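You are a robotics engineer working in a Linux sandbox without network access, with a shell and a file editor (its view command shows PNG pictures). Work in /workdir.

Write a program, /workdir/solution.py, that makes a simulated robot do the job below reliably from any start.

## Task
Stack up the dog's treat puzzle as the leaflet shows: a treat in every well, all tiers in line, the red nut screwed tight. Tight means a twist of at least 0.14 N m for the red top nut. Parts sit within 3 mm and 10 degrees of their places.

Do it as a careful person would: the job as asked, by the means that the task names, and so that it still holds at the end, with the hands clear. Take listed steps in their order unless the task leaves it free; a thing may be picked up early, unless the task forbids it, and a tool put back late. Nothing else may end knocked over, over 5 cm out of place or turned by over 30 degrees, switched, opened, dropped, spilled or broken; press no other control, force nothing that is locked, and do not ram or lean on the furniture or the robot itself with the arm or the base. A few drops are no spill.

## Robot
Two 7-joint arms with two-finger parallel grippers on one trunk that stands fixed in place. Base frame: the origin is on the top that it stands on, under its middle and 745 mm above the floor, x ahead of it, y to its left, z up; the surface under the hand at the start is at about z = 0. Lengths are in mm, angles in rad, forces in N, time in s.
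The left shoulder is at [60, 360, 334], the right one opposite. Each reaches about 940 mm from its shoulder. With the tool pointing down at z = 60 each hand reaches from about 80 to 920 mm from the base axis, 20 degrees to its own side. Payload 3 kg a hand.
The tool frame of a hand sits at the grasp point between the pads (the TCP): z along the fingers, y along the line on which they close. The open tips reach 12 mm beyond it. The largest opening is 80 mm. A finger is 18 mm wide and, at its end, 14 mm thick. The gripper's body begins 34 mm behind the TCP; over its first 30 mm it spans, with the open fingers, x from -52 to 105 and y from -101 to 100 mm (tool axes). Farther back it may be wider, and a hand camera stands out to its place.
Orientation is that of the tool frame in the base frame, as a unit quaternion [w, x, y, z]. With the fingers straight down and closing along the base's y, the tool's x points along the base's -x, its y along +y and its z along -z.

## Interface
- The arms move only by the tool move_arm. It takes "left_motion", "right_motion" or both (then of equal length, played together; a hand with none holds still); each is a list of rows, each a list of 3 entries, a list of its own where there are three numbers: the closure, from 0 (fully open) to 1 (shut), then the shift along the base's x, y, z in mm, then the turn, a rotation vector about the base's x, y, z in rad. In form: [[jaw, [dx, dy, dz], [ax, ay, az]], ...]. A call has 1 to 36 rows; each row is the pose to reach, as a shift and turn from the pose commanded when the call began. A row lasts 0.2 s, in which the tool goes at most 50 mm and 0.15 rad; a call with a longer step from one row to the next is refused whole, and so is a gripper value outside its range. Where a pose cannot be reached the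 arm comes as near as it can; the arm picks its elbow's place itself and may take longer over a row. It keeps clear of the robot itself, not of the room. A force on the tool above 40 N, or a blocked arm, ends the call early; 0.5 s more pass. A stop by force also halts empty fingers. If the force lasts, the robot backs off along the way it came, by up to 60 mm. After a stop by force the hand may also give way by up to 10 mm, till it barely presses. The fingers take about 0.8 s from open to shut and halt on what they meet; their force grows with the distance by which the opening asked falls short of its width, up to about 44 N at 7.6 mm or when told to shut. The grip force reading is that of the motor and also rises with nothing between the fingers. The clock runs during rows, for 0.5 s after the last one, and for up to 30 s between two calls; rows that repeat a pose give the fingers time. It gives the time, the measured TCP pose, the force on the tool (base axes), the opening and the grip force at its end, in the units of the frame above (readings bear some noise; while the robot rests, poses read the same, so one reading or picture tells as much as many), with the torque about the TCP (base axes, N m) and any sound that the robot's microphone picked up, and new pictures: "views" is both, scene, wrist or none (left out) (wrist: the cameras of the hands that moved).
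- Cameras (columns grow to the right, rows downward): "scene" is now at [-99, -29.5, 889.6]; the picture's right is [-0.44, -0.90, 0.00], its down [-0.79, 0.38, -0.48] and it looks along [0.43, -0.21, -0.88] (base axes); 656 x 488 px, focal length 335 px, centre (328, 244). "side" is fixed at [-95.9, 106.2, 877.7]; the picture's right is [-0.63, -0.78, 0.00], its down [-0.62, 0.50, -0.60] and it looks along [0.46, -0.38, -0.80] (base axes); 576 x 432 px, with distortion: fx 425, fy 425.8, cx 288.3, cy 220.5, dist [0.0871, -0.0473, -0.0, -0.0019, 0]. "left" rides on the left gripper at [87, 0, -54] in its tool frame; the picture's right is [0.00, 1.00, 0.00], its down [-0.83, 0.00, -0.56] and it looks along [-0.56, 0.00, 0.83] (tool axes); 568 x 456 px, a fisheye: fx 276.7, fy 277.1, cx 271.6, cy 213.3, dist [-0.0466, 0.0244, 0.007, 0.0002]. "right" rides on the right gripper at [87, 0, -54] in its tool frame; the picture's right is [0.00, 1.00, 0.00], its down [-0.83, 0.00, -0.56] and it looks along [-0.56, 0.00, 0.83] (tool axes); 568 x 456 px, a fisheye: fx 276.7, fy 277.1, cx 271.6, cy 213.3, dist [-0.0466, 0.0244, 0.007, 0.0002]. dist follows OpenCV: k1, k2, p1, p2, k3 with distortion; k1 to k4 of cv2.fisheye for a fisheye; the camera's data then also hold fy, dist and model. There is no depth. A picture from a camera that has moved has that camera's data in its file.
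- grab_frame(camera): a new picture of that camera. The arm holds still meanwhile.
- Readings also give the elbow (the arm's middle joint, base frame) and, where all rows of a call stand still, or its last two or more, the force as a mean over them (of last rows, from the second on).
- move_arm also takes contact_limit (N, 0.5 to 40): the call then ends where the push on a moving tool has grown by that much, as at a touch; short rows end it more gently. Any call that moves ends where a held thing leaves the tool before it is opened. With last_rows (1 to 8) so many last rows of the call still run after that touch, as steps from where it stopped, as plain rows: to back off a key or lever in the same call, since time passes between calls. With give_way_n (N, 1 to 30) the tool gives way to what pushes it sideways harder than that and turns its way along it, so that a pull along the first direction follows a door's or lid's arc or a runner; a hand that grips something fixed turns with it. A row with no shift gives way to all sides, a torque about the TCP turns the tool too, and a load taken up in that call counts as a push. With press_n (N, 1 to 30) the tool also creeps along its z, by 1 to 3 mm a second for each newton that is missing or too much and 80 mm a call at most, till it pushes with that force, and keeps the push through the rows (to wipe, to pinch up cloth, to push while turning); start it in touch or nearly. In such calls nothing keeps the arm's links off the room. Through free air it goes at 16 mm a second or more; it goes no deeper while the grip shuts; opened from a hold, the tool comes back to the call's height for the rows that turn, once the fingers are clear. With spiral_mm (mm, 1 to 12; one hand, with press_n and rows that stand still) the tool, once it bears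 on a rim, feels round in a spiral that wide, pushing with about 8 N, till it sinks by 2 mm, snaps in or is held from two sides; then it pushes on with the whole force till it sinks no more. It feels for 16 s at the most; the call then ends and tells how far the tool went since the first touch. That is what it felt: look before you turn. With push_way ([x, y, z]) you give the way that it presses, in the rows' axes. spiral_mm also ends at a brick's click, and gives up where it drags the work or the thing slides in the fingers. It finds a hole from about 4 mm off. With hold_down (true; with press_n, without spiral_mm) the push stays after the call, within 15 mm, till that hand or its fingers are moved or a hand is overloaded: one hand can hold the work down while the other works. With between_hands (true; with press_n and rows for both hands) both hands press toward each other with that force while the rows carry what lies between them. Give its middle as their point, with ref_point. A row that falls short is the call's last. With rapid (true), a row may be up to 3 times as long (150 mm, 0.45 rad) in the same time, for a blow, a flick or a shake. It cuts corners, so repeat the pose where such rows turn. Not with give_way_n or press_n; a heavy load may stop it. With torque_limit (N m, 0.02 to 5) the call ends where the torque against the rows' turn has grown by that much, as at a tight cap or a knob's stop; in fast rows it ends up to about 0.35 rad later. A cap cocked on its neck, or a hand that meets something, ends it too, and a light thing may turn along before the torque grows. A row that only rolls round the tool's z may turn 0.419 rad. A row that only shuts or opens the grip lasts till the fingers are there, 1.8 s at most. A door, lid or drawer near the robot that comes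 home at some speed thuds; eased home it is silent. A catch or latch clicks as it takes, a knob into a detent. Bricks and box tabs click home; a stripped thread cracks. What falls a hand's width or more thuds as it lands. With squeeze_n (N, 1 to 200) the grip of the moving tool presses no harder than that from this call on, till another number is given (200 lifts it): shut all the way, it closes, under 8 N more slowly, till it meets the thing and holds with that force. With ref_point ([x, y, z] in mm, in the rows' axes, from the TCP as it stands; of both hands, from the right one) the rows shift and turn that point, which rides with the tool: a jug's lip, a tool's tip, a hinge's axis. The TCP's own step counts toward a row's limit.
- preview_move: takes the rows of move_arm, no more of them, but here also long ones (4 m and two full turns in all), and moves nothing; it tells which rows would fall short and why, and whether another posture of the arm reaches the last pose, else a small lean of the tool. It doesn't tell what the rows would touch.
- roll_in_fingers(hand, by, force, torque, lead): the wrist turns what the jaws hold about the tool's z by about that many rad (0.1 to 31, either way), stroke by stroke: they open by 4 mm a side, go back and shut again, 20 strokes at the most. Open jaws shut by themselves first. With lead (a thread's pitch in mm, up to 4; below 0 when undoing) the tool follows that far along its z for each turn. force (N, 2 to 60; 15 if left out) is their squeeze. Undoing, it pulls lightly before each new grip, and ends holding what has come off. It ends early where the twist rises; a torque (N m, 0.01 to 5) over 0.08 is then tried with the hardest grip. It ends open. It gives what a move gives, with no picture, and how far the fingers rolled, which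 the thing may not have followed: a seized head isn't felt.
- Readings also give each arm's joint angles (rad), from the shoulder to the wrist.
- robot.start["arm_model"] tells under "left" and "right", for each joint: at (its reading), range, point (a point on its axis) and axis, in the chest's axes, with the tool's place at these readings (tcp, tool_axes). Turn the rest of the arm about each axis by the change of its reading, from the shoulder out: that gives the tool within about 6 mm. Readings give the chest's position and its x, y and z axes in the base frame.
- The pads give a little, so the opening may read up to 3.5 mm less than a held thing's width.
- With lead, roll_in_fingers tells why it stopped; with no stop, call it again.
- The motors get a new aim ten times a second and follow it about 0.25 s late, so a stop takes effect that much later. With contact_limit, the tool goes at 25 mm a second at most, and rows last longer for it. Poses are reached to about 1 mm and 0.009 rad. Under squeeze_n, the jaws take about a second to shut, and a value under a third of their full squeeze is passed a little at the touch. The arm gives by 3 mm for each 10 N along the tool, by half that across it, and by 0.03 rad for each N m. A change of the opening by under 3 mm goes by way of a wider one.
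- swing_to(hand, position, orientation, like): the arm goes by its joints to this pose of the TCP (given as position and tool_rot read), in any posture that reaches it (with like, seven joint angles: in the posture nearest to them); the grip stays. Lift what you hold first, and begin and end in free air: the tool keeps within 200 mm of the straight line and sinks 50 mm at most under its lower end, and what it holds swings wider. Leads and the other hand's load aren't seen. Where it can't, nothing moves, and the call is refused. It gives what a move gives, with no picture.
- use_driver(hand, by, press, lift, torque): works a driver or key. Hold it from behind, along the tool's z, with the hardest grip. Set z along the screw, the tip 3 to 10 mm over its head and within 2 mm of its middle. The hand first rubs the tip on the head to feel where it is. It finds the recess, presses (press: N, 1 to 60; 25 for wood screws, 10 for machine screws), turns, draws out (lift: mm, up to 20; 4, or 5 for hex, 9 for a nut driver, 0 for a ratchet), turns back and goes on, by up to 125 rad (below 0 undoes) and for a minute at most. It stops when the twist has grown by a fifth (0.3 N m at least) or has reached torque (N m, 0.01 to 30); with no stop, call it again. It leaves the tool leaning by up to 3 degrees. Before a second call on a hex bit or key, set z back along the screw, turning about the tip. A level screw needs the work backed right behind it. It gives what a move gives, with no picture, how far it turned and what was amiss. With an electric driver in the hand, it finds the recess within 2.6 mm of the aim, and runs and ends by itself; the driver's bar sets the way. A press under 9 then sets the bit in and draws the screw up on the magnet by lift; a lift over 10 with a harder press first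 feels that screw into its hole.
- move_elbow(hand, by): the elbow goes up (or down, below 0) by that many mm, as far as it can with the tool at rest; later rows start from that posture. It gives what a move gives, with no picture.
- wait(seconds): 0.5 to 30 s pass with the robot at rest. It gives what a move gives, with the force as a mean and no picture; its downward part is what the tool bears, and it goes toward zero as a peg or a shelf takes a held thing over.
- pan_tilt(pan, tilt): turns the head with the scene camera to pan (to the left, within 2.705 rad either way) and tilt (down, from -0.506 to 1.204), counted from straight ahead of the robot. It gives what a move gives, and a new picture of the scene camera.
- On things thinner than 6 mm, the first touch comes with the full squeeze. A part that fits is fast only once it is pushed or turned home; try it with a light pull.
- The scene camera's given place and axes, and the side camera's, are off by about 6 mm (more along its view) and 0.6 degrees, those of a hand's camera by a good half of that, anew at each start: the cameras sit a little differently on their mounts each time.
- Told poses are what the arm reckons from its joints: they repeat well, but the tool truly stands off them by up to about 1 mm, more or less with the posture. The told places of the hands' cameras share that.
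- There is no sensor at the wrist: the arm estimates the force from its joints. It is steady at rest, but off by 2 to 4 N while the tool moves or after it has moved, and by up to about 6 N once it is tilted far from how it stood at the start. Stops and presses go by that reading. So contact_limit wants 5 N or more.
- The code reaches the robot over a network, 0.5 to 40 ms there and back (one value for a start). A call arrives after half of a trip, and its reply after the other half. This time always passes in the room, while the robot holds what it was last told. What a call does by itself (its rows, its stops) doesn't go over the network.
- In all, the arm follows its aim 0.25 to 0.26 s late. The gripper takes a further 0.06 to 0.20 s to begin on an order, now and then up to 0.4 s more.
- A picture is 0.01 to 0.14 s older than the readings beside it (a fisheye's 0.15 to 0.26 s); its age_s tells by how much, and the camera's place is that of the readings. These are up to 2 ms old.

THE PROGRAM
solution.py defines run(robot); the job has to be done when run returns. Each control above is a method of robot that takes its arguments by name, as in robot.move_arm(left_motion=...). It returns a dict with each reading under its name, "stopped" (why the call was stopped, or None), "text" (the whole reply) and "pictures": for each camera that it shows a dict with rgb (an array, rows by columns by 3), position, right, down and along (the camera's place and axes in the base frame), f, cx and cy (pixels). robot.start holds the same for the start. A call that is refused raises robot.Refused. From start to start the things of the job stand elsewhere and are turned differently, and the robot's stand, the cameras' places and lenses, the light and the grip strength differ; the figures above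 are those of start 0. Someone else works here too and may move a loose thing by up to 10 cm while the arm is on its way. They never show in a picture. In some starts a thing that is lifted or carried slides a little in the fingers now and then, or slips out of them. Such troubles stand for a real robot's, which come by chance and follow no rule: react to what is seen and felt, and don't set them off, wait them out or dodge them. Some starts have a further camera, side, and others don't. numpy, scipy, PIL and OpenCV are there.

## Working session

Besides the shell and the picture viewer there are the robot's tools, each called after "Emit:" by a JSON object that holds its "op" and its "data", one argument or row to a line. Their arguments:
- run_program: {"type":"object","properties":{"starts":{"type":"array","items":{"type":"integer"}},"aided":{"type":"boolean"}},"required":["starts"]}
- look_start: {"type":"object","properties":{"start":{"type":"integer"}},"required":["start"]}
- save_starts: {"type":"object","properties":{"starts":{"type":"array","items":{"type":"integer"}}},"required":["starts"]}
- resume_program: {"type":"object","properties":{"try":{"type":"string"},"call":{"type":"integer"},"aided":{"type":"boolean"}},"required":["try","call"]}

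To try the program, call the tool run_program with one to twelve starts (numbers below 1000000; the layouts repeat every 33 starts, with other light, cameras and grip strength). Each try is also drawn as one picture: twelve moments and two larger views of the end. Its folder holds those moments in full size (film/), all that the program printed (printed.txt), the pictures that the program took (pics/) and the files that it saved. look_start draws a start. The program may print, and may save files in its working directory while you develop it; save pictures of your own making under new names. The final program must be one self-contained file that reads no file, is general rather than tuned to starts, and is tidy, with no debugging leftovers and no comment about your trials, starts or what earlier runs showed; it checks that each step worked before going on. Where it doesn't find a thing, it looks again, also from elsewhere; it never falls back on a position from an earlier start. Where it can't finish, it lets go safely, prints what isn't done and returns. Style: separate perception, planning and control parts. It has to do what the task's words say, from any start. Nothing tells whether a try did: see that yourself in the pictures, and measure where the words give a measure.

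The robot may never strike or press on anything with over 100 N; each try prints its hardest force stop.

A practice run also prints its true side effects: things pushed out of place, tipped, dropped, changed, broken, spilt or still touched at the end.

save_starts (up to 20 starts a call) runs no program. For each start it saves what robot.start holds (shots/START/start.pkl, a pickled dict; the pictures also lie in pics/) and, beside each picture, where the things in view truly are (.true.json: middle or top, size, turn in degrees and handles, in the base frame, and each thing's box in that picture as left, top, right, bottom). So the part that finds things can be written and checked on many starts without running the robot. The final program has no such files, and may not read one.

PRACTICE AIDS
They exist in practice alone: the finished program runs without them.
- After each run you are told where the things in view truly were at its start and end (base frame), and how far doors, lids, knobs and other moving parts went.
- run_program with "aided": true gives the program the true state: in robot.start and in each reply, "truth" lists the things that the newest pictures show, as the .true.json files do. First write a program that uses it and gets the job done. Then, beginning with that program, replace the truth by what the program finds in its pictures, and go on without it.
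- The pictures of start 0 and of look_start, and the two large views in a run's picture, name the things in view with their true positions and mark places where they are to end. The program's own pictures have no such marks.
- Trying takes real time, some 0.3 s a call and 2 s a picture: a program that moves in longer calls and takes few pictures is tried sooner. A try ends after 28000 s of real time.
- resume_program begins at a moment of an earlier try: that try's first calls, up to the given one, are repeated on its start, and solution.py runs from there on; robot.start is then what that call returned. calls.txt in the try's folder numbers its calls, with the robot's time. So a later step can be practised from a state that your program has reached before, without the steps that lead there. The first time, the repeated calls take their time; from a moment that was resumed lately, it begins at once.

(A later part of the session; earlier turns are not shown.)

```bash
cd /workdir; wc -l src/*.py; diff -r src_035 src | head -400
```

```text
   336 src/a_head.py
   649 src/b_see.py
   802 src/c_plan.py
   622 src/d_control.py
  2409 total
diff -r src_035/c_plan.py src/c_plan.py
21c21,22
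<     RADII = np.array([62, 62, 68, 68, 62, 62, 62, 60, 55, 55, 55, 55], float)
---
>     RADII = np.array([62, 62, 68, 68, 62, 62, 56, 62, 60, 55, 55, 55, 55], float)
>     WRIST_BALLS = slice(9, 11)
42c43
<                    elbow + fore @ (-82.5, 0, 110), elbow + fore @ (-82.5, 0, 240),
---
>                    elbow + fore @ (-55, 0, 45), elbow + fore @ (-82.5, 0, 110), elbow + fore @ (-82.5, 0, 240),
70c71,77
<             return q[(self.slack(q) > 0.06) & (np.abs(q[:, 2]) < 1.5) & (np.abs(q[:, 4]) < 2.0)]
---
>             return q[self.slack(q) > 0.06]
> 
>     def easy_postures(self, tool):
>         """Those without much twist in the upper arm or the forearm, the least strained first."""
>         found = self.postures(tool)
>         found = found[(np.abs(found[:, [2, 4]]) < (1.5, 2.0)).all(1)]
>         return found[self.strain(found).argsort()]
120,121c127,128
<     """The fridge behind the leaflet and the counter at the table's end, in the leaflet's frame."""
<     fridge_plan = [(x, 305) for x in range(-270, 500, 70)] + [(-270, y) for y in range(375, 700, 70)]
---
>     """The fridge behind the leaflet and the counter at the table's end, in the board's frame."""
>     fridge_plan = [(x, 475) for x in range(-220, 550, 70)] + [(-220, y) for y in range(545, 880, 70)]
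123,124c130,136
<     counter = [(x, y, z) for y in range(-470, 300, 70) for x, z in ((520, 60), (520, 125), (600, 125))]
<     return balls(fridge + counter, 80)
---
>     corner = [(-245, 425, z) for z in range(60, 900, 35)]
>     counter = [(x, y, z) for y in range(-290, 480, 70) for x, z in ((570, 60), (570, 125), (650, 125))]
>     return np.vstack([balls(fridge + counter, 80), balls(corner, 55)])
> 
> 
> def carry_balls(pose, found):
>     return balls(carry(pose, found[:, :3]), found[:, 3])
132c144
<     BACKDROP = np.vstack([leaflet_balls(), furniture_balls()])
---
>     LEAFLET, FURNITURE = leaflet_balls(), furniture_balls()
136c148
<         tall = [other_arm, stand, balls(carry(world.leaflet, self.BACKDROP[:, :3]), self.BACKDROP[:, 3])]
---
>         tall = [other_arm, stand, carry_balls(world.leaflet, self.LEAFLET), carry_balls(world.board, self.FURNITURE)]
177c189
<         wrist = cdist(links[8:10, :3], self.other_shoulder).min() - self.WRIST_TO_SHOULDER
---
>         wrist = cdist(links[Arm.WRIST_BALLS, :3], self.other_shoulder).min() - self.WRIST_TO_SHOULDER
443,444d454
<         postures = arm.postures(poses[-1])
<         strain = arm.strain(postures)
446,447c456
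<         for index in np.argsort(strain):
<             last = postures[index]
---
>         for last in arm.easy_postures(poses[-1]):
591c600
<         pitches = np.radians((0, -15, -30, 25, 48))
---
>         pitches = np.radians((0, -15, -30, 25, 45, 55))
741,742c750,751
<         found = [arm.postures(frame(tool_axes(yaw), place)) for place, yaw in product(places, YAWS[::3])]
<         best = [postures[arm.strain(postures).argmin()] for postures in found if len(postures)]
---
>         best = [posture for place, yaw in product(places, YAWS[::3])
>                 for posture in arm.easy_postures(frame(tool_axes(yaw), place))[:1]]
745a755,767
>     def place_nearby(self, hand, posture, boxes, idle):
>         """The nearest pose over a free place on the board that a level move leads to, or None."""
>         arm, obstacles = self.arms[hand], self.obstacles(hand, idle=idle)
>         tool = arm.chain(posture)[0]
>         needed = min(10.0, obstacles.room(tool, boxes) - 1)
>         places = carry(self.world.board, [*product(range(-240, 241, 30), range(-90, 91, 30), [0])])
>         for way in sorted((places - tool[:3, 3]) * (1, 1, 0), key=np.linalg.norm):
>             top = shift(*way) @ tool
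>             free_below = obstacles.room_along([top, raised(top, 2 - obstacles.height(top, boxes))], boxes, 10)
>             if free_below and self.straight(arm, posture, way, boxes, obstacles, needed) is not None:
>                 return top
>         return None
> 
747c769
<     def is_free(arm, posture, boxes, obstacles, needed):
---
>     def is_free(arm, posture, boxes, obstacles, needed, for_links=0.0):
750c772
<                 and obstacles.room_for_links(links) >= 0)
---
>                 and obstacles.room_for_links(links) >= for_links)
754,755c776,777
<         tool = arm.chain(posture)[0]
<         count = int(np.linalg.norm(way) / 25) + 1
---
>         tool, links = arm.chain(posture)
>         count, for_links = int(np.linalg.norm(way) / 25) + 1, min(0.0, obstacles.room_for_links(links) - 2)
758c780
<             if posture is None or not self.is_free(arm, posture, boxes, obstacles, needed):
---
>             if posture is None or not self.is_free(arm, posture, boxes, obstacles, needed, for_links):
diff -r src_035/d_control.py src/d_control.py
97a98
>         self.stalls = 0  # swings in a row that did not get to their goal
165c166,167
<         if load and load.hand == hand:
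---
>         loaded = load is not None and load.hand == hand
>         if loaded:
181c183
<             if load:
---
>             if loaded:
185a188
>                 self.stalls = 0
187a191,193
>         self.stalls += 1
>         if loaded and self.stalls > 2:
>             self.set_down_nearby(planner.place_nearby(hand, hands.posture(hand), boxes, idle))
417a424,428
>     def set_down_nearby(self, top):
>         """Frees a hand that cannot swing with its load, if there is a pose to lower that from."""
>         if top is not None and self.hands.move(self.world.load.hand, top):
>             self.set_down_here()
> 
420,424c431,436
<         hand = self.world.load.hand
<         top = self.hands.tool(hand)
<         self.hands.move(hand, at_height(top, FINGER_REACH + 2), contact_limit=6)
<         self.let_go()
<         self.hands.move(hand, top)
---
>         load = self.world.load
>         top = self.hands.tool(load.hand)
>         self.hands.move(load.hand, at_height(top, FINGER_REACH + 2), contact_limit=6)
>         load.part.pose = self.hands.tool(load.hand) @ self.let_go().in_hand
>         self.strike_off(load.part)
>         self.hands.move(load.hand, top)
```

```bash
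cd /workdir; cat src/c_plan.py
```

```text
# ======================================================================================
# Planning
# ======================================================================================

def tool_axes(yaw, pitch=0.0):
    """Fingers down, the camera looking toward yaw; pitch lifts the camera's side."""
    return about_z(yaw) @ np.diag([-1.0, 1.0, -1.0]) @ about_y(pitch)


def balls(points, radius=0.0):
    points = np.asarray(points, float).reshape(-1, 3)
    return np.column_stack([points, np.broadcast_to(radius, len(points))])


class Arm:
    """The kinematics of one arm."""
    UPPER, FORE, WRIST = np.array([82.5, 0, 316]), np.array([-82.5, 0, 384]), np.array([-88.0, 0, 207])
    SPAN = 810.0  # from the shoulder to the last joint
    RADII = np.array([62, 62, 68, 68, 62, 62, 56, 62, 60, 55, 55, 55, 55], float)
    WRIST_BALLS = slice(9, 11)

    def __init__(self, start, hand):
        model = start["arm_model"][hand]
        self.shoulder = np.add(model["point"][0], start["chest position"])
        self.low, self.high = np.array(model["range"], float).T
        self.signs = np.ones(7)
        self.signs[::2] = np.sign(model["axis"][0][2])

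    def chain(self, posture):
        """The tool's pose, and balls that enclose the links."""
        q = np.asarray(posture) * self.signs
        upper = about_z(q[0]) @ about_y(q[1]) @ about_z(q[2])
        fore = upper @ about_y(q[3])
        last = fore @ about_z(q[4]) @ about_y(q[5])
        elbow = self.shoulder + upper @ self.UPPER
        wrist = elbow + fore @ self.FORE
        pivot = about_z(q[0]) @ (0, 58, 0)
        centres = [self.shoulder + pivot, self.shoulder - pivot,
                   self.shoulder + upper @ (0, 0, 120), self.shoulder + upper @ (0, 0, 220),
                   elbow + upper @ (0, 50, 0), elbow + upper @ (0, -50, 0),
                   elbow + fore @ (-55, 0, 45), elbow + fore @ (-82.5, 0, 110), elbow + fore @ (-82.5, 0, 240),
                   wrist + last @ (0, 50, 0), wrist + last @ (0, -50, 0),
                   wrist + last @ (-88, 0, -25), wrist + last @ (-88, 0, 45)]
        return frame(last @ about_z(q[6]), wrist + last @ self.WRIST), balls(centres, self.RADII)

    def postures(self, tool):
        """Postures that give this tool pose, for a row of angles of the last joint."""
        q7 = np.linspace(self.low[6], self.high[6], 200) * self.signs[6]
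        last = tool[:3, :3] @ about_z(-q7)
        span = tool[:3, 3] - last @ self.WRIST - self.shoulder
        a, b = np.linalg.norm(self.UPPER), np.linalg.norm(self.FORE)
        straight = np.arctan2(self.UPPER[0], self.UPPER[2]) - np.arctan2(self.FORE[0], self.FORE[2])
        found = []
        with np.errstate(invalid="ignore"):
            q4 = straight + np.arccos(((span ** 2).sum(1) - a * a - b * b) / (2 * a * b))
            in_fore = about_y(-q4) @ self.UPPER + self.FORE
            in_last = np.einsum("nji,nj->ni", last, span)
            bend = np.arccos(in_fore[:, 2] / np.hypot(in_last[:, 0], in_last[:, 2]))
            for way in (1, -1):
                q6 = way * bend - np.arctan2(in_last[:, 0], in_last[:, 2])
                bent = np.einsum("nij,nj->ni", about_y(q6), in_last)
                q5 = np.arctan2(in_fore[:, 1], in_fore[:, 0]) - np.arctan2(bent[:, 1], bent[:, 0])
                upper = last @ about_y(-q6) @ about_z(-q5) @ about_y(-q4)
                for s in (1, -1):
                    q1 = np.arctan2(s * upper[:, 1, 2], s * upper[:, 0, 2])
                    q3 = np.arctan2(s * upper[:, 2, 1], -s * upper[:, 2, 0])
                    found.append(np.stack([q1, s * np.arccos(upper[:, 2, 2]), q3, q4, q5, q6, q7], 1))
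            q = (np.concatenate(found) * self.signs - self.low) % (2 * np.pi) + self.low
            return q[self.slack(q) > 0.06]

    def easy_postures(self, tool):
        """Those without much twist in the upper arm or the forearm, the least strained first."""
        found = self.postures(tool)
        found = found[(np.abs(found[:, [2, 4]]) < (1.5, 2.0)).all(1)]
        return found[self.strain(found).argsort()]

    def slack(self, postures):
        return np.minimum(postures - self.low, self.high - postures).min(-1)

    def strain(self, postures):
        """Low for a posture with the elbow up, a straight forearm and room in each joint."""
        room = np.minimum(postures - self.low, self.high - postures)
        crowded = (np.maximum(0.45 - room, 0) ** 2).sum(-1) * 9
        twists = np.abs(postures[..., [2, 4]])
        return crowded + twists @ (0.5, 0.4) + np.maximum(twists - 0.9, 0) @ (5, 3)

    def nearest(self, tool, posture):
        """The posture for a nearby tool pose that this one leads to, or None."""
        found = self.postures(tool)
        if not len(found):
            return None
        steps = np.linalg.norm(found - posture, axis=1)
        return found[steps.argmin()] if steps.min() < 1.2 else None

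    def foot(self):
        x, y = self.shoulder[:2]
        column = [(x + dx, y, z) for z in (0, 35, 70, 105) for dx in (0, -70)]
        neck = [(x, y, z) for z in (170, 205, 240, 275)]
        return np.vstack([balls(column, 98), balls(neck, 70)])

    def body(self, posture):
        """Balls that enclose the whole arm and its hand."""
        tool, links = self.chain(posture)
        hand = [(0, y, z) for y in (-60, 0, 60) for z in (-20, -70, -125)] + [(70, 0, -70)]
        return np.vstack([links, balls(carry(tool, hand), 52)])


def trunk_balls():
    foot = [(36 * np.cos(a), 36 * np.sin(a), z) for a in np.arange(16) * np.pi / 8 for z in (12, 38)]
    plate = [(x, y, 96) for x in range(-114, 67, 12) for y in (-20, -7, 7, 20)]
    heights = np.arange(60, 880, 20)
    pole = np.stack([np.interp(heights, (120, 430, 890), (0, -70, -100)), 0 * heights, heights], 1)
    return np.vstack([balls(foot, 20), balls(plate, 11), balls(pole, np.where(heights < 90, 36, 26))])


def leaflet_balls():
    xs = np.linspace(-LEAFLET_WIDTH / 2, LEAFLET_WIDTH / 2, 29)
    sheet = [(x, LEAFLET_LEAN * t, LEAFLET_HEIGHT * t) for x in xs for t in np.linspace(0, 1, 21)]
    prop = [(x, y, z) for x in xs[[0, -1]] for y in np.linspace(20, LEAFLET_DEPTH, 10)
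            for z in np.arange(0, min(y / LEAFLET_LEAN, 0.9) * LEAFLET_HEIGHT, 25)]
    return balls(sheet + prop, 5)


def furniture_balls():
    """The fridge behind the leaflet and the counter at the table's end, in the board's frame."""
    fridge_plan = [(x, 475) for x in range(-220, 550, 70)] + [(-220, y) for y in range(545, 880, 70)]
    fridge = [(x, y, z) for x, y in fridge_plan for z in range(60, 900, 70)]
    corner = [(-245, 425, z) for z in range(60, 900, 35)]
    counter = [(x, y, z) for y in range(-290, 480, 70) for x, z in ((570, 60), (570, 125), (650, 125))]
    return np.vstack([balls(fridge + counter, 80), balls(corner, 55)])


def carry_balls(pose, found):
    return balls(carry(pose, found[:, :3]), found[:, 3])


class Obstacles:
    """Everything that one arm has to keep clear of, as balls over the board and the table."""
    PLENTY = 35.0
    WRIST_TO_SHOULDER = 170.0  # what the robot keeps between one arm's wrist and the other's shoulder
    SKINS = {shape: shape.skin() for shape in (TREAT, TIER, COVER, NUT, PLATE, BOSS)}
    LEAFLET, FURNITURE = leaflet_balls(), furniture_balls()

    def __init__(self, world, other_arm, stand, without=None, stack=True):
        self.world, self.other_shoulder = world, other_arm[:2, :3]
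        tall = [other_arm, stand, carry_balls(world.leaflet, self.LEAFLET), carry_balls(world.board, self.FURNITURE)]
        for shape, offset in BASE[2:]:
            zs = np.arange(shape.height / 2 - shape.radius + 1, -shape.height / 2, -3.0)
            tall.append(balls(carry(world.base @ offset, np.outer(zs, UP)), shape.radius))
        solids = [(part.shape, part.pose) for part in world.parts
                  if part is not without and (stack or not part.seated)]
        if stack:
            solids += [(shape, world.base @ offset) for shape, offset in BASE[:2]]
        self.tall = np.vstack(tall)
        self.balls = np.vstack(tall + [balls(carry(pose, self.SKINS[shape])) for shape, pose in solids])

    def room(self, tool, boxes):
        """The least distance from boxes in the tool's frame to anything that stands on the table."""
        local, radii = (self.balls[:, :3] - tool[:3, 3]) @ tool[:3, :3], self.balls[:, 3]
        out = np.maximum(boxes[:, 0].min(0) - local, local - boxes[:, 1].max(0))
        near = np.maximum(np.maximum(out[:, 0], out[:, 1]), out[:, 2]) < radii + self.PLENTY
        local = local[near].T[:, None]
        out = np.maximum(np.maximum(boxes[:, 0].T[..., None] - local, local - boxes[:, 1].T[..., None]), 0)
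        return (np.sqrt((out * out).sum(0).min(0)) - radii[near]).min(initial=self.PLENTY)

    def height(self, tool, boxes):
        """The least height of boxes in the tool's frame over the board or the table."""
        corners = carry(tool, box_corners(boxes).reshape(-1, 3))
        return (corners[:, 2] - self.world.ground(corners, margin=2.0)).min()

    def room_along(self, poses, boxes, least):
        """The least room on a way down, or None if that is too little."""
        if self.height(poses[-1], boxes) < min(least, 1.5):
            return None
        if len(poses) == 2:
            poses = [poses[0] * (1 - share) + poses[1] * share for share in (0.0, 0.3, 0.55, 0.8, 1.0)]
        room = self.PLENTY
        for pose in poses[::-1]:
            room = min(room, self.room(pose, boxes))
            if room < least:
                return None
        return room

    def room_for_links(self, links):
        moving = links[3:]
        distance = cdist(moving[:, :3], self.tall[:, :3]) - self.tall[:, 3]
        wrist = cdist(links[Arm.WRIST_BALLS, :3], self.other_shoulder).min() - self.WRIST_TO_SHOULDER
        return min((distance.min(1) - moving[:, 3]).min(), (moving[:, 2] - moving[:, 3]).min() - 50, wrist)


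@dataclass(frozen=True)
class Handling:
    """How a kind of part is gripped."""
    grip_height: float  # of the point between the pads, over the part's middle
    squeeze: float  # N


HANDLING = {TREAT: Handling(4.5, 5), TIER: Handling(-1, 200), COVER: Handling(1.5, 200), NUT: Handling(0, 15)}
PAD = 8.0  # from the TCP to the point between the pads
HOVER = 85.0
SWING_ROOM = 14.0
RELAY_COST = 6.0
LEVEL_ENOUGH = np.radians(10)
PITCH_RANGE = np.radians((-28, 48))
PITCHES = np.radians((0, 15, -15, 30, 44))
STEEP_VIEWS, SLANT_VIEWS = (34, 17, 0), (0,)  # the hand's pitch in degrees; at 34 its camera looks straight down
YAWS = np.arange(24) * np.pi / 12
SLAB_OFFSETS = (0, 15, -15, 28, -28, 39, -39, 46, -46, 52, -52)  # of the pads from a slab's middle
END_OFFSET = 43  # beyond it, a slab's end can swing through under the palm
PARKED = {"left": np.array([0.96, -0.7, 0, 2.5, 0, 1.34, 0.0]),
          "right": np.array([-1.95, -0.15, 0.3, 2.35, 0, 0.94, -0.8])}


@dataclass
class Reach:
    """A way in for one hand: it swings to the first pose, and goes straight on through the others."""
    hand: str
    poses: list
    posture: np.ndarray
    cost: float


@dataclass
class Grip:
    tool: np.ndarray
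    in_hand: np.ndarray  # the part's pose in the tool's frame, once the fingers have closed
    opening: float  # of the fingers as they come down
    square: bool  # whether the part will sit true enough to be seated
    plumb: bool = False  # whether the hand comes straight down, and not along its fingers

    def off(self, by):
        """The tool's pose on its way in."""
        return raised(self.tool, by) if self.plumb else backed(self.tool, by)


@dataclass
class Stroke:
    """The fingertips come down on a part and draw it along."""
    reach: Reach
    opening: float
    way: np.ndarray
    cost: float


@dataclass
class Pick:
    part: Part
    grip: Grip
    reach: Reach
    to_seat: bool  # else the part has to be laid down and gripped anew
    cost: float


def backed(tool, by):
    return tool @ shift(z=-by)


def other_hand(hand):
    return HANDS[1 - HANDS.index(hand)]


def load_boxes(shape, in_hand):
    rims = shape.rims()
    slices = np.array_split(carry(in_hand, rims[rims[:, 0].argsort()]), 8 if shape.half else 1)
    return np.array([[points.min(0), points.max(0)] for points in slices])


def gap_between(part, other):
    return other.shape.outside(carry(inverse(other.pose) @ part.pose, part.shape.rims())).min()


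def cheapest(candidates, evaluate):
    """The cheapest result of evaluate, given (lower bound of the cost, candidate) pairs."""
    best = None
    for bound, candidate in sorted(candidates, key=lambda pair: pair[0]):
        if best is not None and bound >= best.cost - 0.45:
            break
        result = evaluate(candidate)
        if result is not None:
            result.cost += bound
            if best is None or result.cost < best.cost:
                best = result
    return best


def detour(exits, stations, passable):
    """Postures that lead by way of one or two stations from the first of a pair of exits to the last; or None."""
    firsts, lasts = ([*{id(pair[end]): pair[end] for pair in exits}.values()][:8] for end in (0, 1))
    paths = [[first] for first in firsts]
    for _ in range(2):
        longer, unreached = [], []
        for station in stations:
            path = next((path for path in paths if passable(path[-1], station)), None)
            if path is None:
                unreached.append(station)
                continue
            longer.append(path + [station])
            for last in lasts:
                if passable(station, last):
                    return path + [station, last]
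        paths, stations = longer[:20], unreached
    return None


def slab_grips(part):
    """(cost, pose of the pads, the part's pose between them, whether that is sure) across a slab's width,
    or across its thickness if it lies on its side. One that is upside down is best taken by its end.
    The pads give enough to leave a slab as it lies, if they lean only a little."""
    shape = part.shape
    for quarters in range(4):
        rolled = frame(turn((quarters * np.pi / 2, 0, 0)))
        face = part.pose @ rolled
        roll = np.arctan2(face[2, 1], face[2, 2])
        leans = {0.0, *np.round(np.array([0.0, 0.08, -0.08]) - roll, 2), round(-roll / 2, 2)} if abs(roll) < 1 else ()
        for lean, yaw, offset, pitch in product(leans, (0, np.pi), SLAB_OFFSETS, PITCHES):
            leant, slight = face @ frame(turn((lean, 0, 0))), abs(lean) < 0.09
            tips = (FINGER_REACH - PAD) * np.cos(pitch) + 9 * abs(np.sin(pitch))
            height = 12 if quarters % 2 else max(HANDLING[shape].grip_height, tips + 2.2 - shape.height / 2)
            pads = leant @ frame(tool_axes(yaw, pitch), (offset * np.cos(yaw), 0, height + 25 * abs(lean)))
            cost = abs(offset) / 40 + 3 * abs(pitch)
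            if quarters == 2:
                cost = 2 + 6 * (PITCHES.max() - pitch) if offset > END_OFFSET and pitch > 0.5 else cost + 7
< truncated lines 325-546 >
... = {hand: self.obstacles(hand, part) for hand in HANDS}
        least = 1.2 if self.world.off_base(part) < 0 else 3.0

        def evaluate(candidate):
            hand, grip = candidate
            reach = self.grasp(hand, grip, obstacles[hand], least)
            return reach and Pick(part, grip, reach, False, reach.cost + RELAY_COST)

        return cheapest([(cost + 0.3 * (hand != busy), (hand, grip))
                         for cost, grip in grips(part) for hand in HANDS if cost < limit], evaluate)

    def pick(self, step, busy):
        """What to take next for a step, with which hand and how. Parts on the base go first, then
        those beside it, before the stack grows."""
        rings = ([], [], [])
        for part in sorted(self.world.loose(step.kind), key=self.crowding):
            rings[np.digitize(self.world.off_base(part), (0, 70))].append(part)
        return next(filter(None, (self.best_pick(parts, step, busy) for parts in rings)), None)

    def best_pick(self, parts, step, busy):
        picks = []
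        for choose in (lambda part: self.direct_pick(part, step, busy), lambda part: self.any_pick(part, busy)):
            for part in parts:
                picks += filter(None, [choose(part)])
                if picks and picks[-1].cost < 2.5:
                    break
            if any(pick.cost < RELAY_COST + 1 for pick in picks):
                break
        return min(picks, key=lambda pick: pick.cost, default=None)

    def stroke(self, found, way, obstacles, boxes=hand_boxes):
        """The best of these (cost, hand, grip) with which the fingertips can go the given way."""
        def evaluate(candidate):
            hand, grip = candidate
            first, last = (self.reach(hand, [raised(tool, HOVER), tool], boxes(grip.opening), obstacles[hand])
                           for tool in (grip.tool, shift(*way) @ grip.tool))
            return first and last and Stroke(first, grip.opening, way, first.cost)

        return cheapest([(cost, (hand, grip)) for cost, hand, grip in found], evaluate)

    def nudge(self, well, treat, busy):
        """A stroke that brings a treat to the middle of its well, with one finger in the well and
        the other beside the stack."""
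        way = (well - treat)[:3, 3] * (1, 1, 0)
        face = shift(*-way * min(1.0, 4.5 / max(np.linalg.norm(way), 0.1))) @ raised(well, TREAT.height / 2)
        found = [(cost + 0.3 * (hand != busy), hand, grip)
                 for cost, grip in touches(face, YAWS, (0.0,), [(50, 32)]) for hand in HANDS]
        obstacles = {hand: self.obstacles(hand) for hand in HANDS}
        return self.stroke(found, way, obstacles, lambda opening: hand_boxes(opening)[1:])

    def drag(self, part, busy):
        """A stroke that draws a part to where it can be gripped, or None."""
        pose, shape = part.pose, part.shape
        obstacles = {hand: self.obstacles(hand, part) for hand in HANDS}
        pitches = np.radians((0, -15, -30, 25, 45, 55))
        if shape.half:
            top = (pose if pose[2, 2] > 0 else turned_over(pose)) @ shift(z=shape.height / 2)
            found = [(cost + abs(x) / 50, grip) for x in (0, WELL_X, -WELL_X)
                     for cost, grip in touches(top @ shift(x), YAWS, pitches, [(30, 0)])]
        else:
            top = level(*pose[:2, 3], 2 * pose[2, 3] - part.foot)
            found = touches(top, YAWS, pitches, [(0, 0), (60, 37), (60, -37)])
        found = [(cost + 0.3 * (hand != busy), hand, grip) for cost, grip in found for hand in HANDS
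                 if self.grasp(hand, grip, obstacles[hand])]
        for way in self.free_ways(part, obstacles[busy]) if found else ():
            part.pose = shift(*way) @ pose
            pick = self.any_pick(part, busy, limit=2.0 if tilt_of(pose) < 0.5 else 9.0)
            part.pose = pose
            stroke = pick and pick.cost < RELAY_COST + 4 + 6 * tilt_of(pose) and self.stroke(found, way, obstacles)
            if stroke:
                return stroke
        return None

    def free_ways(self, part, obstacles):
        """Level shifts, the short ones first, by which a part neither meets a thing nor has to climb."""
        world, pose = self.world, part.pose
        rims = carry(pose, part.shape.rims())
        low = obstacles.balls[obstacles.balls[:, 2] - obstacles.balls[:, 3] < rims[:, 2].max()]
        farthest_out = max(-20.0, world.off_board(pose[:3, 3]) + 30 * (part.foot < 3))

        def gap(way):
            return (cdist(rims + way, low[:, :3]) - low[:, 3]).min()

        def under_board(way):
            return (world.ground(rims + way, 1.0) > rims[:, 2] + 3).sum()

        for far, angle in product((25, 45, 70, 100), YAWS):
            way = about_z(yaw_of(world.board) + angle)[:, 0] * far
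            climbs = under_board(way) > under_board(0) and not 0.05 < slope_of(pose) < 0.8
            meets = min(gap(way * share) for share in (0.2, 0.4, 0.6, 0.8, 1.0)) < min(5.0, gap(0) - 0.5)
            if not climbs and not meets and world.off_board(pose[:3, 3] + way) <= farthest_out:
                yield way

    def clearing_pick(self, parts, busy):
        """A pick of a neighbour without which one of these parts could be gripped."""
        world = self.world
        pairs = [(gap_between(part, other), k, part, other)
                 for k, (part, other) in enumerate(product(parts, world.loose())) if other is not part]
        for gap, _, part, other in sorted(pairs)[:4]:
            world.parts.remove(other)
            helps = gap < 70 and self.any_pick(part, busy)
            world.parts.append(other)
            pick = helps and self.any_pick(other, busy)
            if pick:
                return pick
        return None

    def crowding(self, part):
        """The gap to the nearest large thing, so that what lies in its way goes first."""
        large = [(other.shape, other.pose) for other in self.world.loose() if other.shape is not TREAT]
        large.append((PLATE, self.world.base))
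        return min(shape.outside(carry(inverse(pose), part.pose[:3, 3])) for shape, pose in large)

    def free_spots(self, shape, obstacles):
        """Level poses on the board where a part would lie free, the best first."""
        world, spots = self.world, []
        for x, y in product(np.arange(-280, 281, 20), np.arange(-130, 131, 20)):
            middle = carry(world.board, (x, y, 0))
            near = obstacles.balls[np.linalg.norm(obstacles.balls[:, :2] - middle[:2], axis=1) < 260]
            near = near[near[:, 2] - near[:, 3] < 150]
            for yaw in YAWS[:12:2] if shape.half else (0.0,):
                spot = level(*middle, yaw)
                gap = (shape.outside(carry(inverse(spot), near[:, :3])) - near[:, 3]).min(initial=60)
                inset = -world.off_board(carry(spot, shape.outline(12)[0])).max()
                if gap > 14 and inset > (3 if shape.half else 25):
                    spots.append((0.06 * max(0, 50 - gap) + apart(spot, world.base) / 400, spot))
        return [spot for _, spot in sorted(spots, key=lambda pair: pair[0])]

    def laying(self, hand, part, in_hand, step=None):
        """The way down to a free spot on the board, from which the step can be done if one is given.
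        A slab that is upside down is turned over on the way, if it is held by its end."""
        shape, obstacles = part.shape, self.obstacles(hand, part)
        boxes, spots = hand_boxes(2 * shape.radius + 12), self.free_spots(shape, obstacles)
        by_its_end = shape.half and in_hand[0, 3] > 0 and abs(carry(inverse(in_hand), PAD * UP)[0]) > END_OFFSET
        choices = [(way_over, spot) for spot in spots[:300] if by_its_end and in_hand[2, 2] > 0.3]
        for way, spot in choices + [(way_down, spot) for spot in spots[:60]]:
            yaws = (yaw_of(spot), yaw_of(spot) + np.pi) if shape.half else YAWS[::2]
            reach = cheapest([(0.0, way(shape, in_hand, spot[:3, 3], yaw)) for yaw in yaws],
                             lambda poses: self.reach(hand, poses, boxes, obstacles, least=5))
            if reach and reach.cost < 4 and (step is None or self.leads_on(part, spot, step, hand)):
                return reach
        return None

    def still_free(self, reach, load):
        """Whether a way down to a spot on the board has stayed free, for the hand and its load."""
        boxes = np.vstack([hand_boxes(2 * load.part.shape.radius + 12), load_boxes(load.part.shape, load.in_hand)])
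        return self.obstacles(reach.hand).room(reach.poses[1], boxes) > 2

    def leads_on(self, part, lying, step, hand):
        pose = part.pose
        part.pose = raised(lying, part.shape.height / 2)
        pick = self.direct_pick(part, step, hand, limit=1.5)
        part.pose = pose
        return pick is not None and pick.cost < 4

    # ---- getting there ----

    def route(self, hand, start, goal, boxes, idle=None, refused=()):
        """(whether to swing or go straight, posture) for each leg of a free way, or None.
        The hand goes straight out of a narrow place and straight into one, and swings in between."""
        arm = self.arms[hand]
        close, wide = (self.obstacles(hand, idle=idle, swinging=swinging) for swinging in (False, True))

        def passable(*swing):
            was_refused = any(np.abs(np.subtract(swing, other)).max() < 0.15 for other in refused)
            return not was_refused and self.swing_is_free(arm, *swing, boxes, wide)

        exits = []
        for pair in islice(self.exits(arm, start, goal, boxes, close, wide), 60):
            exits.append(pair)
            if passable(*pair):
                stops = pair
                break
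        else:
            stops = detour(exits, self.stations(arm, (start + goal) / 2, boxes, wide), passable)
        if stops is None:
            return None
        return ([(False, stops[0])] * (stops[0] is not start) + [(True, posture) for posture in stops[1:]]
                + [(False, goal)] * (stops[-1] is not goal))

    def exits(self, arm, start, goal, boxes, close, wide):
        """Pairs of postures in free air, a straight move from the start and from the goal; the nearest first."""
        ends = [arm.chain(start)[0], arm.chain(goal)[0]]
        needed = [min(20.0, room - 1, 0.7 * room) for room in (close.room(tool, boxes) for tool in ends)]

        @cache
        def exit_of(end, way):
            posture = (start, goal)[end]
            if any(way):
                posture = self.straight(arm, posture, np.array(way), boxes, close, needed[end])
            return posture if posture is not None and self.is_free(arm, posture, boxes, wide, SWING_ROOM) else None

        asides = [(0, 0)] + [(far * np.cos(yaw), far * np.sin(yaw)) for far in (70, 150) for yaw in YAWS[::3]]
        heights = min(tool[2, 3] for tool in ends) + np.array([0, 40, 80, 130, 190, 260, 340])
        choices = sorted(product(heights, asides, asides), key=lambda c: c[0] + 1.2 * np.hypot(*zip(*c[1:])).sum())
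        ways = [tuple((*aside, (height - tool[2, 3]) * (height - tool[2, 3] > 15)) for aside, tool in zip(both, ends))
                for height, *both in choices]
        for out, back in dict.fromkeys(ways):
            if exit_of(0, out) is not None and exit_of(1, back) is not None:
                yield exit_of(0, out), exit_of(1, back)

    def stations(self, arm, like, boxes, obstacles):
        """Postures in the free air over the board, those most like a given one first."""
        places = carry(self.world.board, [*product((-210, -70, 70, 210), (-90, 40), (200, 310))])
        best = [posture for place, yaw in product(places, YAWS[::3])
                for posture in arm.easy_postures(frame(tool_axes(yaw), place))[:1]]
        free = [posture for posture in best if self.is_free(arm, posture, boxes, obstacles, 30)]
        return sorted(free, key=lambda posture: np.linalg.norm(posture - like))

    def place_nearby(self, hand, posture, boxes, idle):
        """The nearest pose over a free place on the board that a level move leads to, or None."""
        arm, obstacles = self.arms[hand], self.obstacles(hand, idle=idle)
        tool = arm.chain(posture)[0]
        needed = min(10.0, obstacles.room(tool, boxes) - 1)
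        places = carry(self.world.board, [*product(range(-240, 241, 30), range(-90, 91, 30), [0])])
        for way in sorted((places - tool[:3, 3]) * (1, 1, 0), key=np.linalg.norm):
            top = shift(*way) @ tool
            free_below = obstacles.room_along([top, raised(top, 2 - obstacles.height(top, boxes))], boxes, 10)
            if free_below and self.straight(arm, posture, way, boxes, obstacles, needed) is not None:
                return top
        return None

    @staticmethod
    def is_free(arm, posture, boxes, obstacles, needed, for_links=0.0):
        tool, links = arm.chain(posture)
        return (obstacles.height(tool, boxes) >= needed and obstacles.room(tool, boxes) >= needed
                and obstacles.room_for_links(links) >= for_links)

    def straight(self, arm, posture, way, boxes, obstacles, needed):
        """The posture at the end of a straight move, or None if that is not free."""
        tool, links = arm.chain(posture)
        count, for_links = int(np.linalg.norm(way) / 25) + 1, min(0.0, obstacles.room_for_links(links) - 2)
        for k in range(1, count + 1):
            posture = arm.nearest(shift(*way * k / count) @ tool, posture)
            if posture is None or not self.is_free(arm, posture, boxes, obstacles, needed, for_links):
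                return None
        return posture

    def swing_is_free(self, arm, start, goal, boxes, obstacles, at_ends=SWING_ROOM):
        """The joints turn evenly in a swing, but with a load the robot bends its way so that the lean does.
        The way is least sure in the middle of a long swing."""
        ends, sweep = np.array([arm.chain(posture)[0] for posture in (start, goal)]), np.abs(goal - start).max()
        line = np.linspace(*ends[:, :3, 3], 20)
        count = int(np.clip(sweep / 0.07 + np.linalg.norm(line[-1] - line[0]) / 30, 4, 60))
        shares = np.linspace(0, 1, count + 2)[1:-1]
        for share in (*shares[::4], *np.delete(shares, np.s_[::4])):
            posture, needed = start + (goal - start) * share, at_ends + min(10 * sweep, 16) * np.sin(np.pi * share)
            tool = arm.chain(posture)[0]
            strays = tool[2, 3] < line[:, 2].min() - 40 or np.linalg.norm(line - tool[:3, 3], axis=1).min() > 185
            if strays or not self.is_free(arm, posture, boxes, obstacles, needed):
                return False
            bend = np.cross(unit((1 - share, share) @ ends[:, 2, :3]), tool[2, :3])
            if self.world.load and np.linalg.norm(bend) > 0.03:
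                posture = arm.nearest(tool @ frame(turn(unit(bend) * np.arcsin(np.linalg.norm(bend)))), posture)
                if posture is None or not self.is_free(arm, posture, boxes, obstacles, needed):
                    return False
        return True
```

```bash
cd /workdir; sed -n 325,548p src/c_plan.py
```

```text
            yield cost + 8 * abs(lean), pads, part.pose if slight else leant @ rolled.T, slight and not quarters


def round_grips(part):
    """The same for a treat or the nut. One that lies askew is taken so that it can be righted, if possible."""
    middle = part.pose[:3, 3]
    if tilt_of(part.pose) < LEVEL_ENOUGH:
        for yaw, pitch, roll in product(YAWS, PITCHES, (0, 0.2, -0.2)):
            axes = tool_axes(yaw, pitch) @ turn((roll, 0, 0))
            pads = frame(axes, middle + UP * HANDLING[part.shape].grip_height)
            yield 4 * abs(pitch) + 8 * abs(roll), pads, frame(about_z(yaw), middle), not roll
        for yaw, pitch in product(YAWS, np.radians((-20, -25, -30, 40, 46, 51))):
            off_middle = about_z(yaw) @ (5 * np.sign(pitch), 0, HANDLING[part.shape].grip_height + 0.5)
            pads = frame(tool_axes(yaw, pitch), middle + off_middle)
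            yield 2 + 2 * abs(pitch), pads, frame(about_z(yaw), middle), False
        return
    lean, tilt = np.arctan2(part.pose[1, 2], part.pose[0, 2]), tilt_of(part.pose)
    places = ((0, 1.5), (4.5, 1.5), (-4.5, 1.5), (0, 6), (0, 12))
    for yaw, pitch, (along, up) in product(lean + YAWS, np.radians((0, -10, -18, -27, 15, 30, 42, 47)), places):
        askew = wrap(lean - yaw, np.pi) * (slope_of(part.pose) > LEVEL_ENOUGH)
        if up > 2 and abs(askew) < 1.3 or along and abs(askew) > 0.3:
            continue
        settled = frame(about_z(-askew * (abs(askew) < 0.6)) @ part.pose[:3, :3], middle)
        pads = frame(tool_axes(yaw, pitch), middle + about_z(yaw) @ (along, 0, up))
        left = abs(righting(part.shape, inverse(pads) @ settled)[1])
        rights_it = abs(askew) < 0.6 and left < max(np.radians(35), tilt - np.radians(50))
        cost = 4 * (left - max(0, tilt - np.pi / 2)) + 5 * abs(askew) if rights_it else 7 + abs(np.sin(2 * askew))
        yield cost + abs(pitch) + (abs(along) + up) / 5, pads, settled, False


def grips(part):
    """(cost, grip) for the ways to take hold of a part. In a narrow place the fingers open less, or
    come down to one side and draw the part over as they close."""
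    found = []
    for cost, pads, settled, square in (slab_grips if part.shape.half else round_grips)(part):
        in_hand = inverse(backed(pads, PAD)) @ settled
        width = part.shape.height if on_edge(part.shape, in_hand) else 2 * part.shape.radius
        for more, spare, aside in ((0, 16, 0), (0.8, 8, 0), (1.6, 24, 8), (1.6, 24, -8)):
            found.append((cost + more, Grip(pads @ shift(0, aside, -PAD), in_hand, width + spare, square)))
        if abs(pads[2, 0]) > 0.3:
            found.append((cost + 1, Grip(backed(pads, PAD), in_hand, width + 10, square, plumb=True)))
    return found


def touches(face, yaws, pitches, fingers):
    """(cost, grip) for the ways to set fingertips on the middle of a face. fingers gives pairs of
    the opening, and the place between or under the tips along the tool's y."""
    for yaw, pitch, (opening, aside) in product(yaws, pitches, fingers):
        axes = tool_axes(yaw, pitch)
        lowest_edge = axes @ (-9 * np.sign(pitch), aside, FINGER_REACH)
        yield 3 * abs(pitch), Grip(face @ frame(axes, -lowest_edge), None, opening, False, plumb=True)


def on_edge(shape, in_hand):
    """Whether it is a slab that is held across its thickness."""
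    return shape.half and abs(in_hand[1, 2]) > 0.7


def righting(shape, in_hand):
    """The tool's pitch that brings a held part nearest to level, and the tilt that is left."""
    if shape.half:
        needed = wrap(np.arctan2(in_hand[2, 0], in_hand[0, 0]), np.pi)
    else:
        needed = np.arctan2(in_hand[0, 2], -in_hand[2, 2])
    pitch = np.clip(needed, *PITCH_RANGE)
    return pitch, needed - pitch


def way_down(shape, in_hand, spot, yaw):
    """Tool poses that set a held part down on a spot. A slab on edge is leant so that it settles top up."""
    lean = 0.6 * np.sign(in_hand[1, 2]) * bool(on_edge(shape, in_hand))
    tool = frame(turn(about_z(yaw)[:, 0] * lean) @ tool_axes(yaw, righting(shape, in_hand)[0]))
    corners = carry(tool, box_corners(hand_boxes(2 * shape.radius + 12)))
    held = tool @ in_hand
    lowest = min(carry(held, shape.rims())[:, 2].min(), corners[..., 2].min() - 1.5)
    tool[:3, 3] = spot - (held[0, 3], held[1, 3], lowest - 0.5)
    return [raised(tool, 45), tool]


def way_over(shape, in_hand, spot, yaw):
    """Tool poses that turn over a slab held by its end. Its far end is set down past the upright, and
    it pivots between the pads as they come down along an arc, which widens so that it cannot jam."""
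    pads, end, steep = carry(inverse(in_hand), PAD * UP), shape.half + shape.radius, np.radians(70)
    lever = np.array([-abs(pads[0]) - end, 0, pads[2] + shape.height / 2])
    first = (0, steep, righting(shape, in_hand)[0] + steep - np.pi)
    arc = []
    for wider, rise, pitch in np.linspace(first, (10, 0.05, -0.15), 9):
        point = spot + about_z(yaw) @ (about_y(rise) @ lever + (end - wider, 0, 0.5))
        arc.append(backed(frame(tool_axes(yaw, pitch), point), PAD))
    return [raised(arc[0], 30), *arc]


def seat_poses(step, seat, in_hand):
    """Tool poses that hold a part at its seat, or over it where the fingers cannot follow."""
    shape = SHAPES[step.kind]
    tools = [seat @ frame(about_z(yaw)) @ inverse(in_hand) for yaw in ((0, np.pi) if shape.half else YAWS)]
    if shape is not TREAT:
        return tools
    rim = seat[2, 3] - TREAT.height / 2 + WELL_DEPTH
    tips = box_corners(hand_boxes(2 * TREAT.radius)[:4]).reshape(-1, 3)
    return [raised(tool, rim + 3 - carry(tool, tips)[:, 2].min()) for tool in tools]


class Planner:
    """Chooses hands, grips, postures and routes. The idle arm is taken to be parked."""

    def __init__(self, start, world):
        self.world = world
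        self.arms = {hand: Arm(start, hand) for hand in HANDS}
        self.stand = np.vstack([trunk_balls()] + [arm.foot() for arm in self.arms.values()])
        self.banned = []  # (hand, tool pose) that the robot failed to reach

    def obstacles(self, hand, without=None, idle=None, stack=True, swinging=False):
        """The robot wants more room between its arms in a swing than in a straight move."""
        other = other_hand(hand)
        body = self.arms[other].body(PARKED[other] if idle is None else idle) + (0, 0, 0, 55 if swinging else 17)
        shoulder = balls(self.arms[hand].shoulder, 110)
        return Obstacles(self.world, body, np.vstack([self.stand, shoulder]), without, stack)

    def reach(self, hand, poses, boxes, obstacles, least=3.0):
        """The best posture for a way through these poses, or None."""
        arm = self.arms[hand]
        if any(h == hand and np.abs(pose - end)[:3, :3].max() < 0.2 and np.linalg.norm((pose - end)[:3, 3]) < 25
               for h, pose in self.banned for end in poses):
            return None
        if np.linalg.norm(carry(poses[-1], -arm.WRIST * UP) - arm.shoulder) > arm.SPAN:
            return None
        room = obstacles.room_along(poses, boxes, least)
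        if room is None:
            return None
        tried = []
        for last in arm.easy_postures(poses[-1]):
            if any(np.linalg.norm(last - before) < 0.35 for before in tried):
                continue
            if len(tried) == 8:
                break
            tried.append(last)
            back = [last]
            for pose in poses[-2::-1]:
                back.append(arm.nearest(pose, back[-1]))
                if back[-1] is None:
                    break
            else:
                link_room = min(obstacles.room_for_links(arm.chain(posture)[1]) for posture in back)
                if link_room > 2:
                    tightness = 0.25 * max(0, least + 7 - room) + 0.04 * max(0, 35 - link_room)
                    return Reach(hand, poses, back[-1], arm.strain(np.array(back)).max() + tightness)
        return None

    # ---- looking ----

    def viewpoint(self, hand, point, distance, unlike, pitches):
        """A pose from which the hand's camera looks down on a point, from a new side if it can."""
        obstacles, boxes = self.obstacles(hand, swinging=True), hand_boxes(FULL_OPENING)
        candidates = []
        for yaw in YAWS:
            for pitch in np.radians(pitches):
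                axes = tool_axes(yaw, pitch)
                camera = np.asarray(point) - axes @ CAMERA_AXIS * distance
                sight = np.linspace(camera, point, 12)[:7]
                if (cdist(sight, obstacles.tall[:, :3]) > obstacles.tall[:, 3] + 5).all():
                    alike = sum(max(0, np.cos(yaw - used) + 0.4) ** 2 for used in unlike)
                    candidates.append((0.6 - pitch + alike, frame(axes, camera - axes @ CAMERA_PLACE)))
        return cheapest(candidates, lambda tool: self.reach(hand, [tool], boxes, obstacles, least=30))

    def lookout(self, reach, part):
        """A posture beside the top of a way down, from which a held slab does not hide the stack."""
        arm, top = self.arms[reach.hand], reach.poses[0]
        obstacles, boxes = self.obstacles(reach.hand), hand_boxes(2 * part.shape.radius + 10)
        found = [self.straight(arm, reach.posture, top[:3, 1] * aside + UP * 10, boxes, obstacles, 10)
                 for aside in (85, -85)]
        return min((posture for posture in found if posture is not None), key=arm.strain, default=reach.posture)

    # ---- picking and placing ----

    def grasp(self, hand, grip, obstacles, least=3.0):
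        return self.reach(hand, [grip.off(HOVER), grip.tool], hand_boxes(grip.opening), obstacles, least)

    def adjust(self, pick, before):
        """Fits a pick to a part whose pose was thought to be another. Returns whether it still suits."""
        part, grip, hand = pick.part, pick.grip, pick.reach.hand
        axis_moved = (slope_of if part.shape is TREAT else tilt_of)(inverse(before) @ part.pose)
        if apart(before, part.pose) > 25 or axis_moved > (0.08 if part.shape.half else 0.2):
            return False
        change = part.pose @ inverse(before) if part.shape.half else shift(*(part.pose - before)[:3, 3])
        grip.tool = change @ grip.tool
        pick.reach.poses = [grip.off(HOVER), grip.tool]
        return self.obstacles(hand, part).room_along(pick.reach.poses, hand_boxes(grip.opening), 0.1) is not None

    def placing(self, hand, part, step, in_hand, near=None):
        """The way down to a step's seat with the part in the hand."""
        if abs(righting(part.shape, in_hand)[0]) > np.radians(3 if part.shape is NUT else 20) and near is None:
            return None
        seat, obstacles = self.world.seat(step), self.obstacles(hand, part, stack=False)
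        boxes = hand_boxes(2 * part.shape.radius + 10)
        clear = self.world.base[2, 3] + POST_TOP + 14
        candidates = []
        for tool in seat_poses(step, seat, in_hand):
            above = max(30.0, clear + part.shape.height / 2 - (tool @ in_hand)[2, 3])
            turning = 0 if near is None else np.linalg.norm(turn_between(near, tool))
            post_hides = tool[:2, 0] @ unit((self.world.base - seat)[:2, 3]) > 0.8
            candidates.append((turning * (0.2 if near is None else 1.0) + post_hides, [raised(tool, above), tool]))
        return cheapest(candidates, lambda poses: self.reach(hand, poses, boxes, obstacles, least=2.0))

    def direct_pick(self, part, step, busy, limit=RELAY_COST):
        """The best grip with which one hand can bring the part all the way to its seat."""
        obstacles = {hand: self.obstacles(hand, part) for hand in HANDS}
        placings = {}

        def evaluate(candidate):
            hand, grip = candidate
            key = (hand, tuple(np.round(grip.in_hand, 2).ravel() + 0.0))
            reach = placings.get(key, True) and self.grasp(hand, grip, obstacles[hand])
            if reach and key not in placings:
                placings[key] = self.placing(hand, part, step, grip.in_hand)
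            return reach and placings[key] and Pick(part, grip, reach, True, reach.cost + placings[key].cost)

        return cheapest([(cost + 0.3 * (hand != busy), (hand, grip)) for cost, grip in grips(part)
                         for hand in HANDS if grip.square and cost < limit], evaluate)

    def any_pick(self, part, busy, limit=np.inf):
        obstacles = {hand: self.obstacles(hand, part) for hand in HANDS}
        least = 1.2 if self.world.off_base(part) < 0 else 3.0
```

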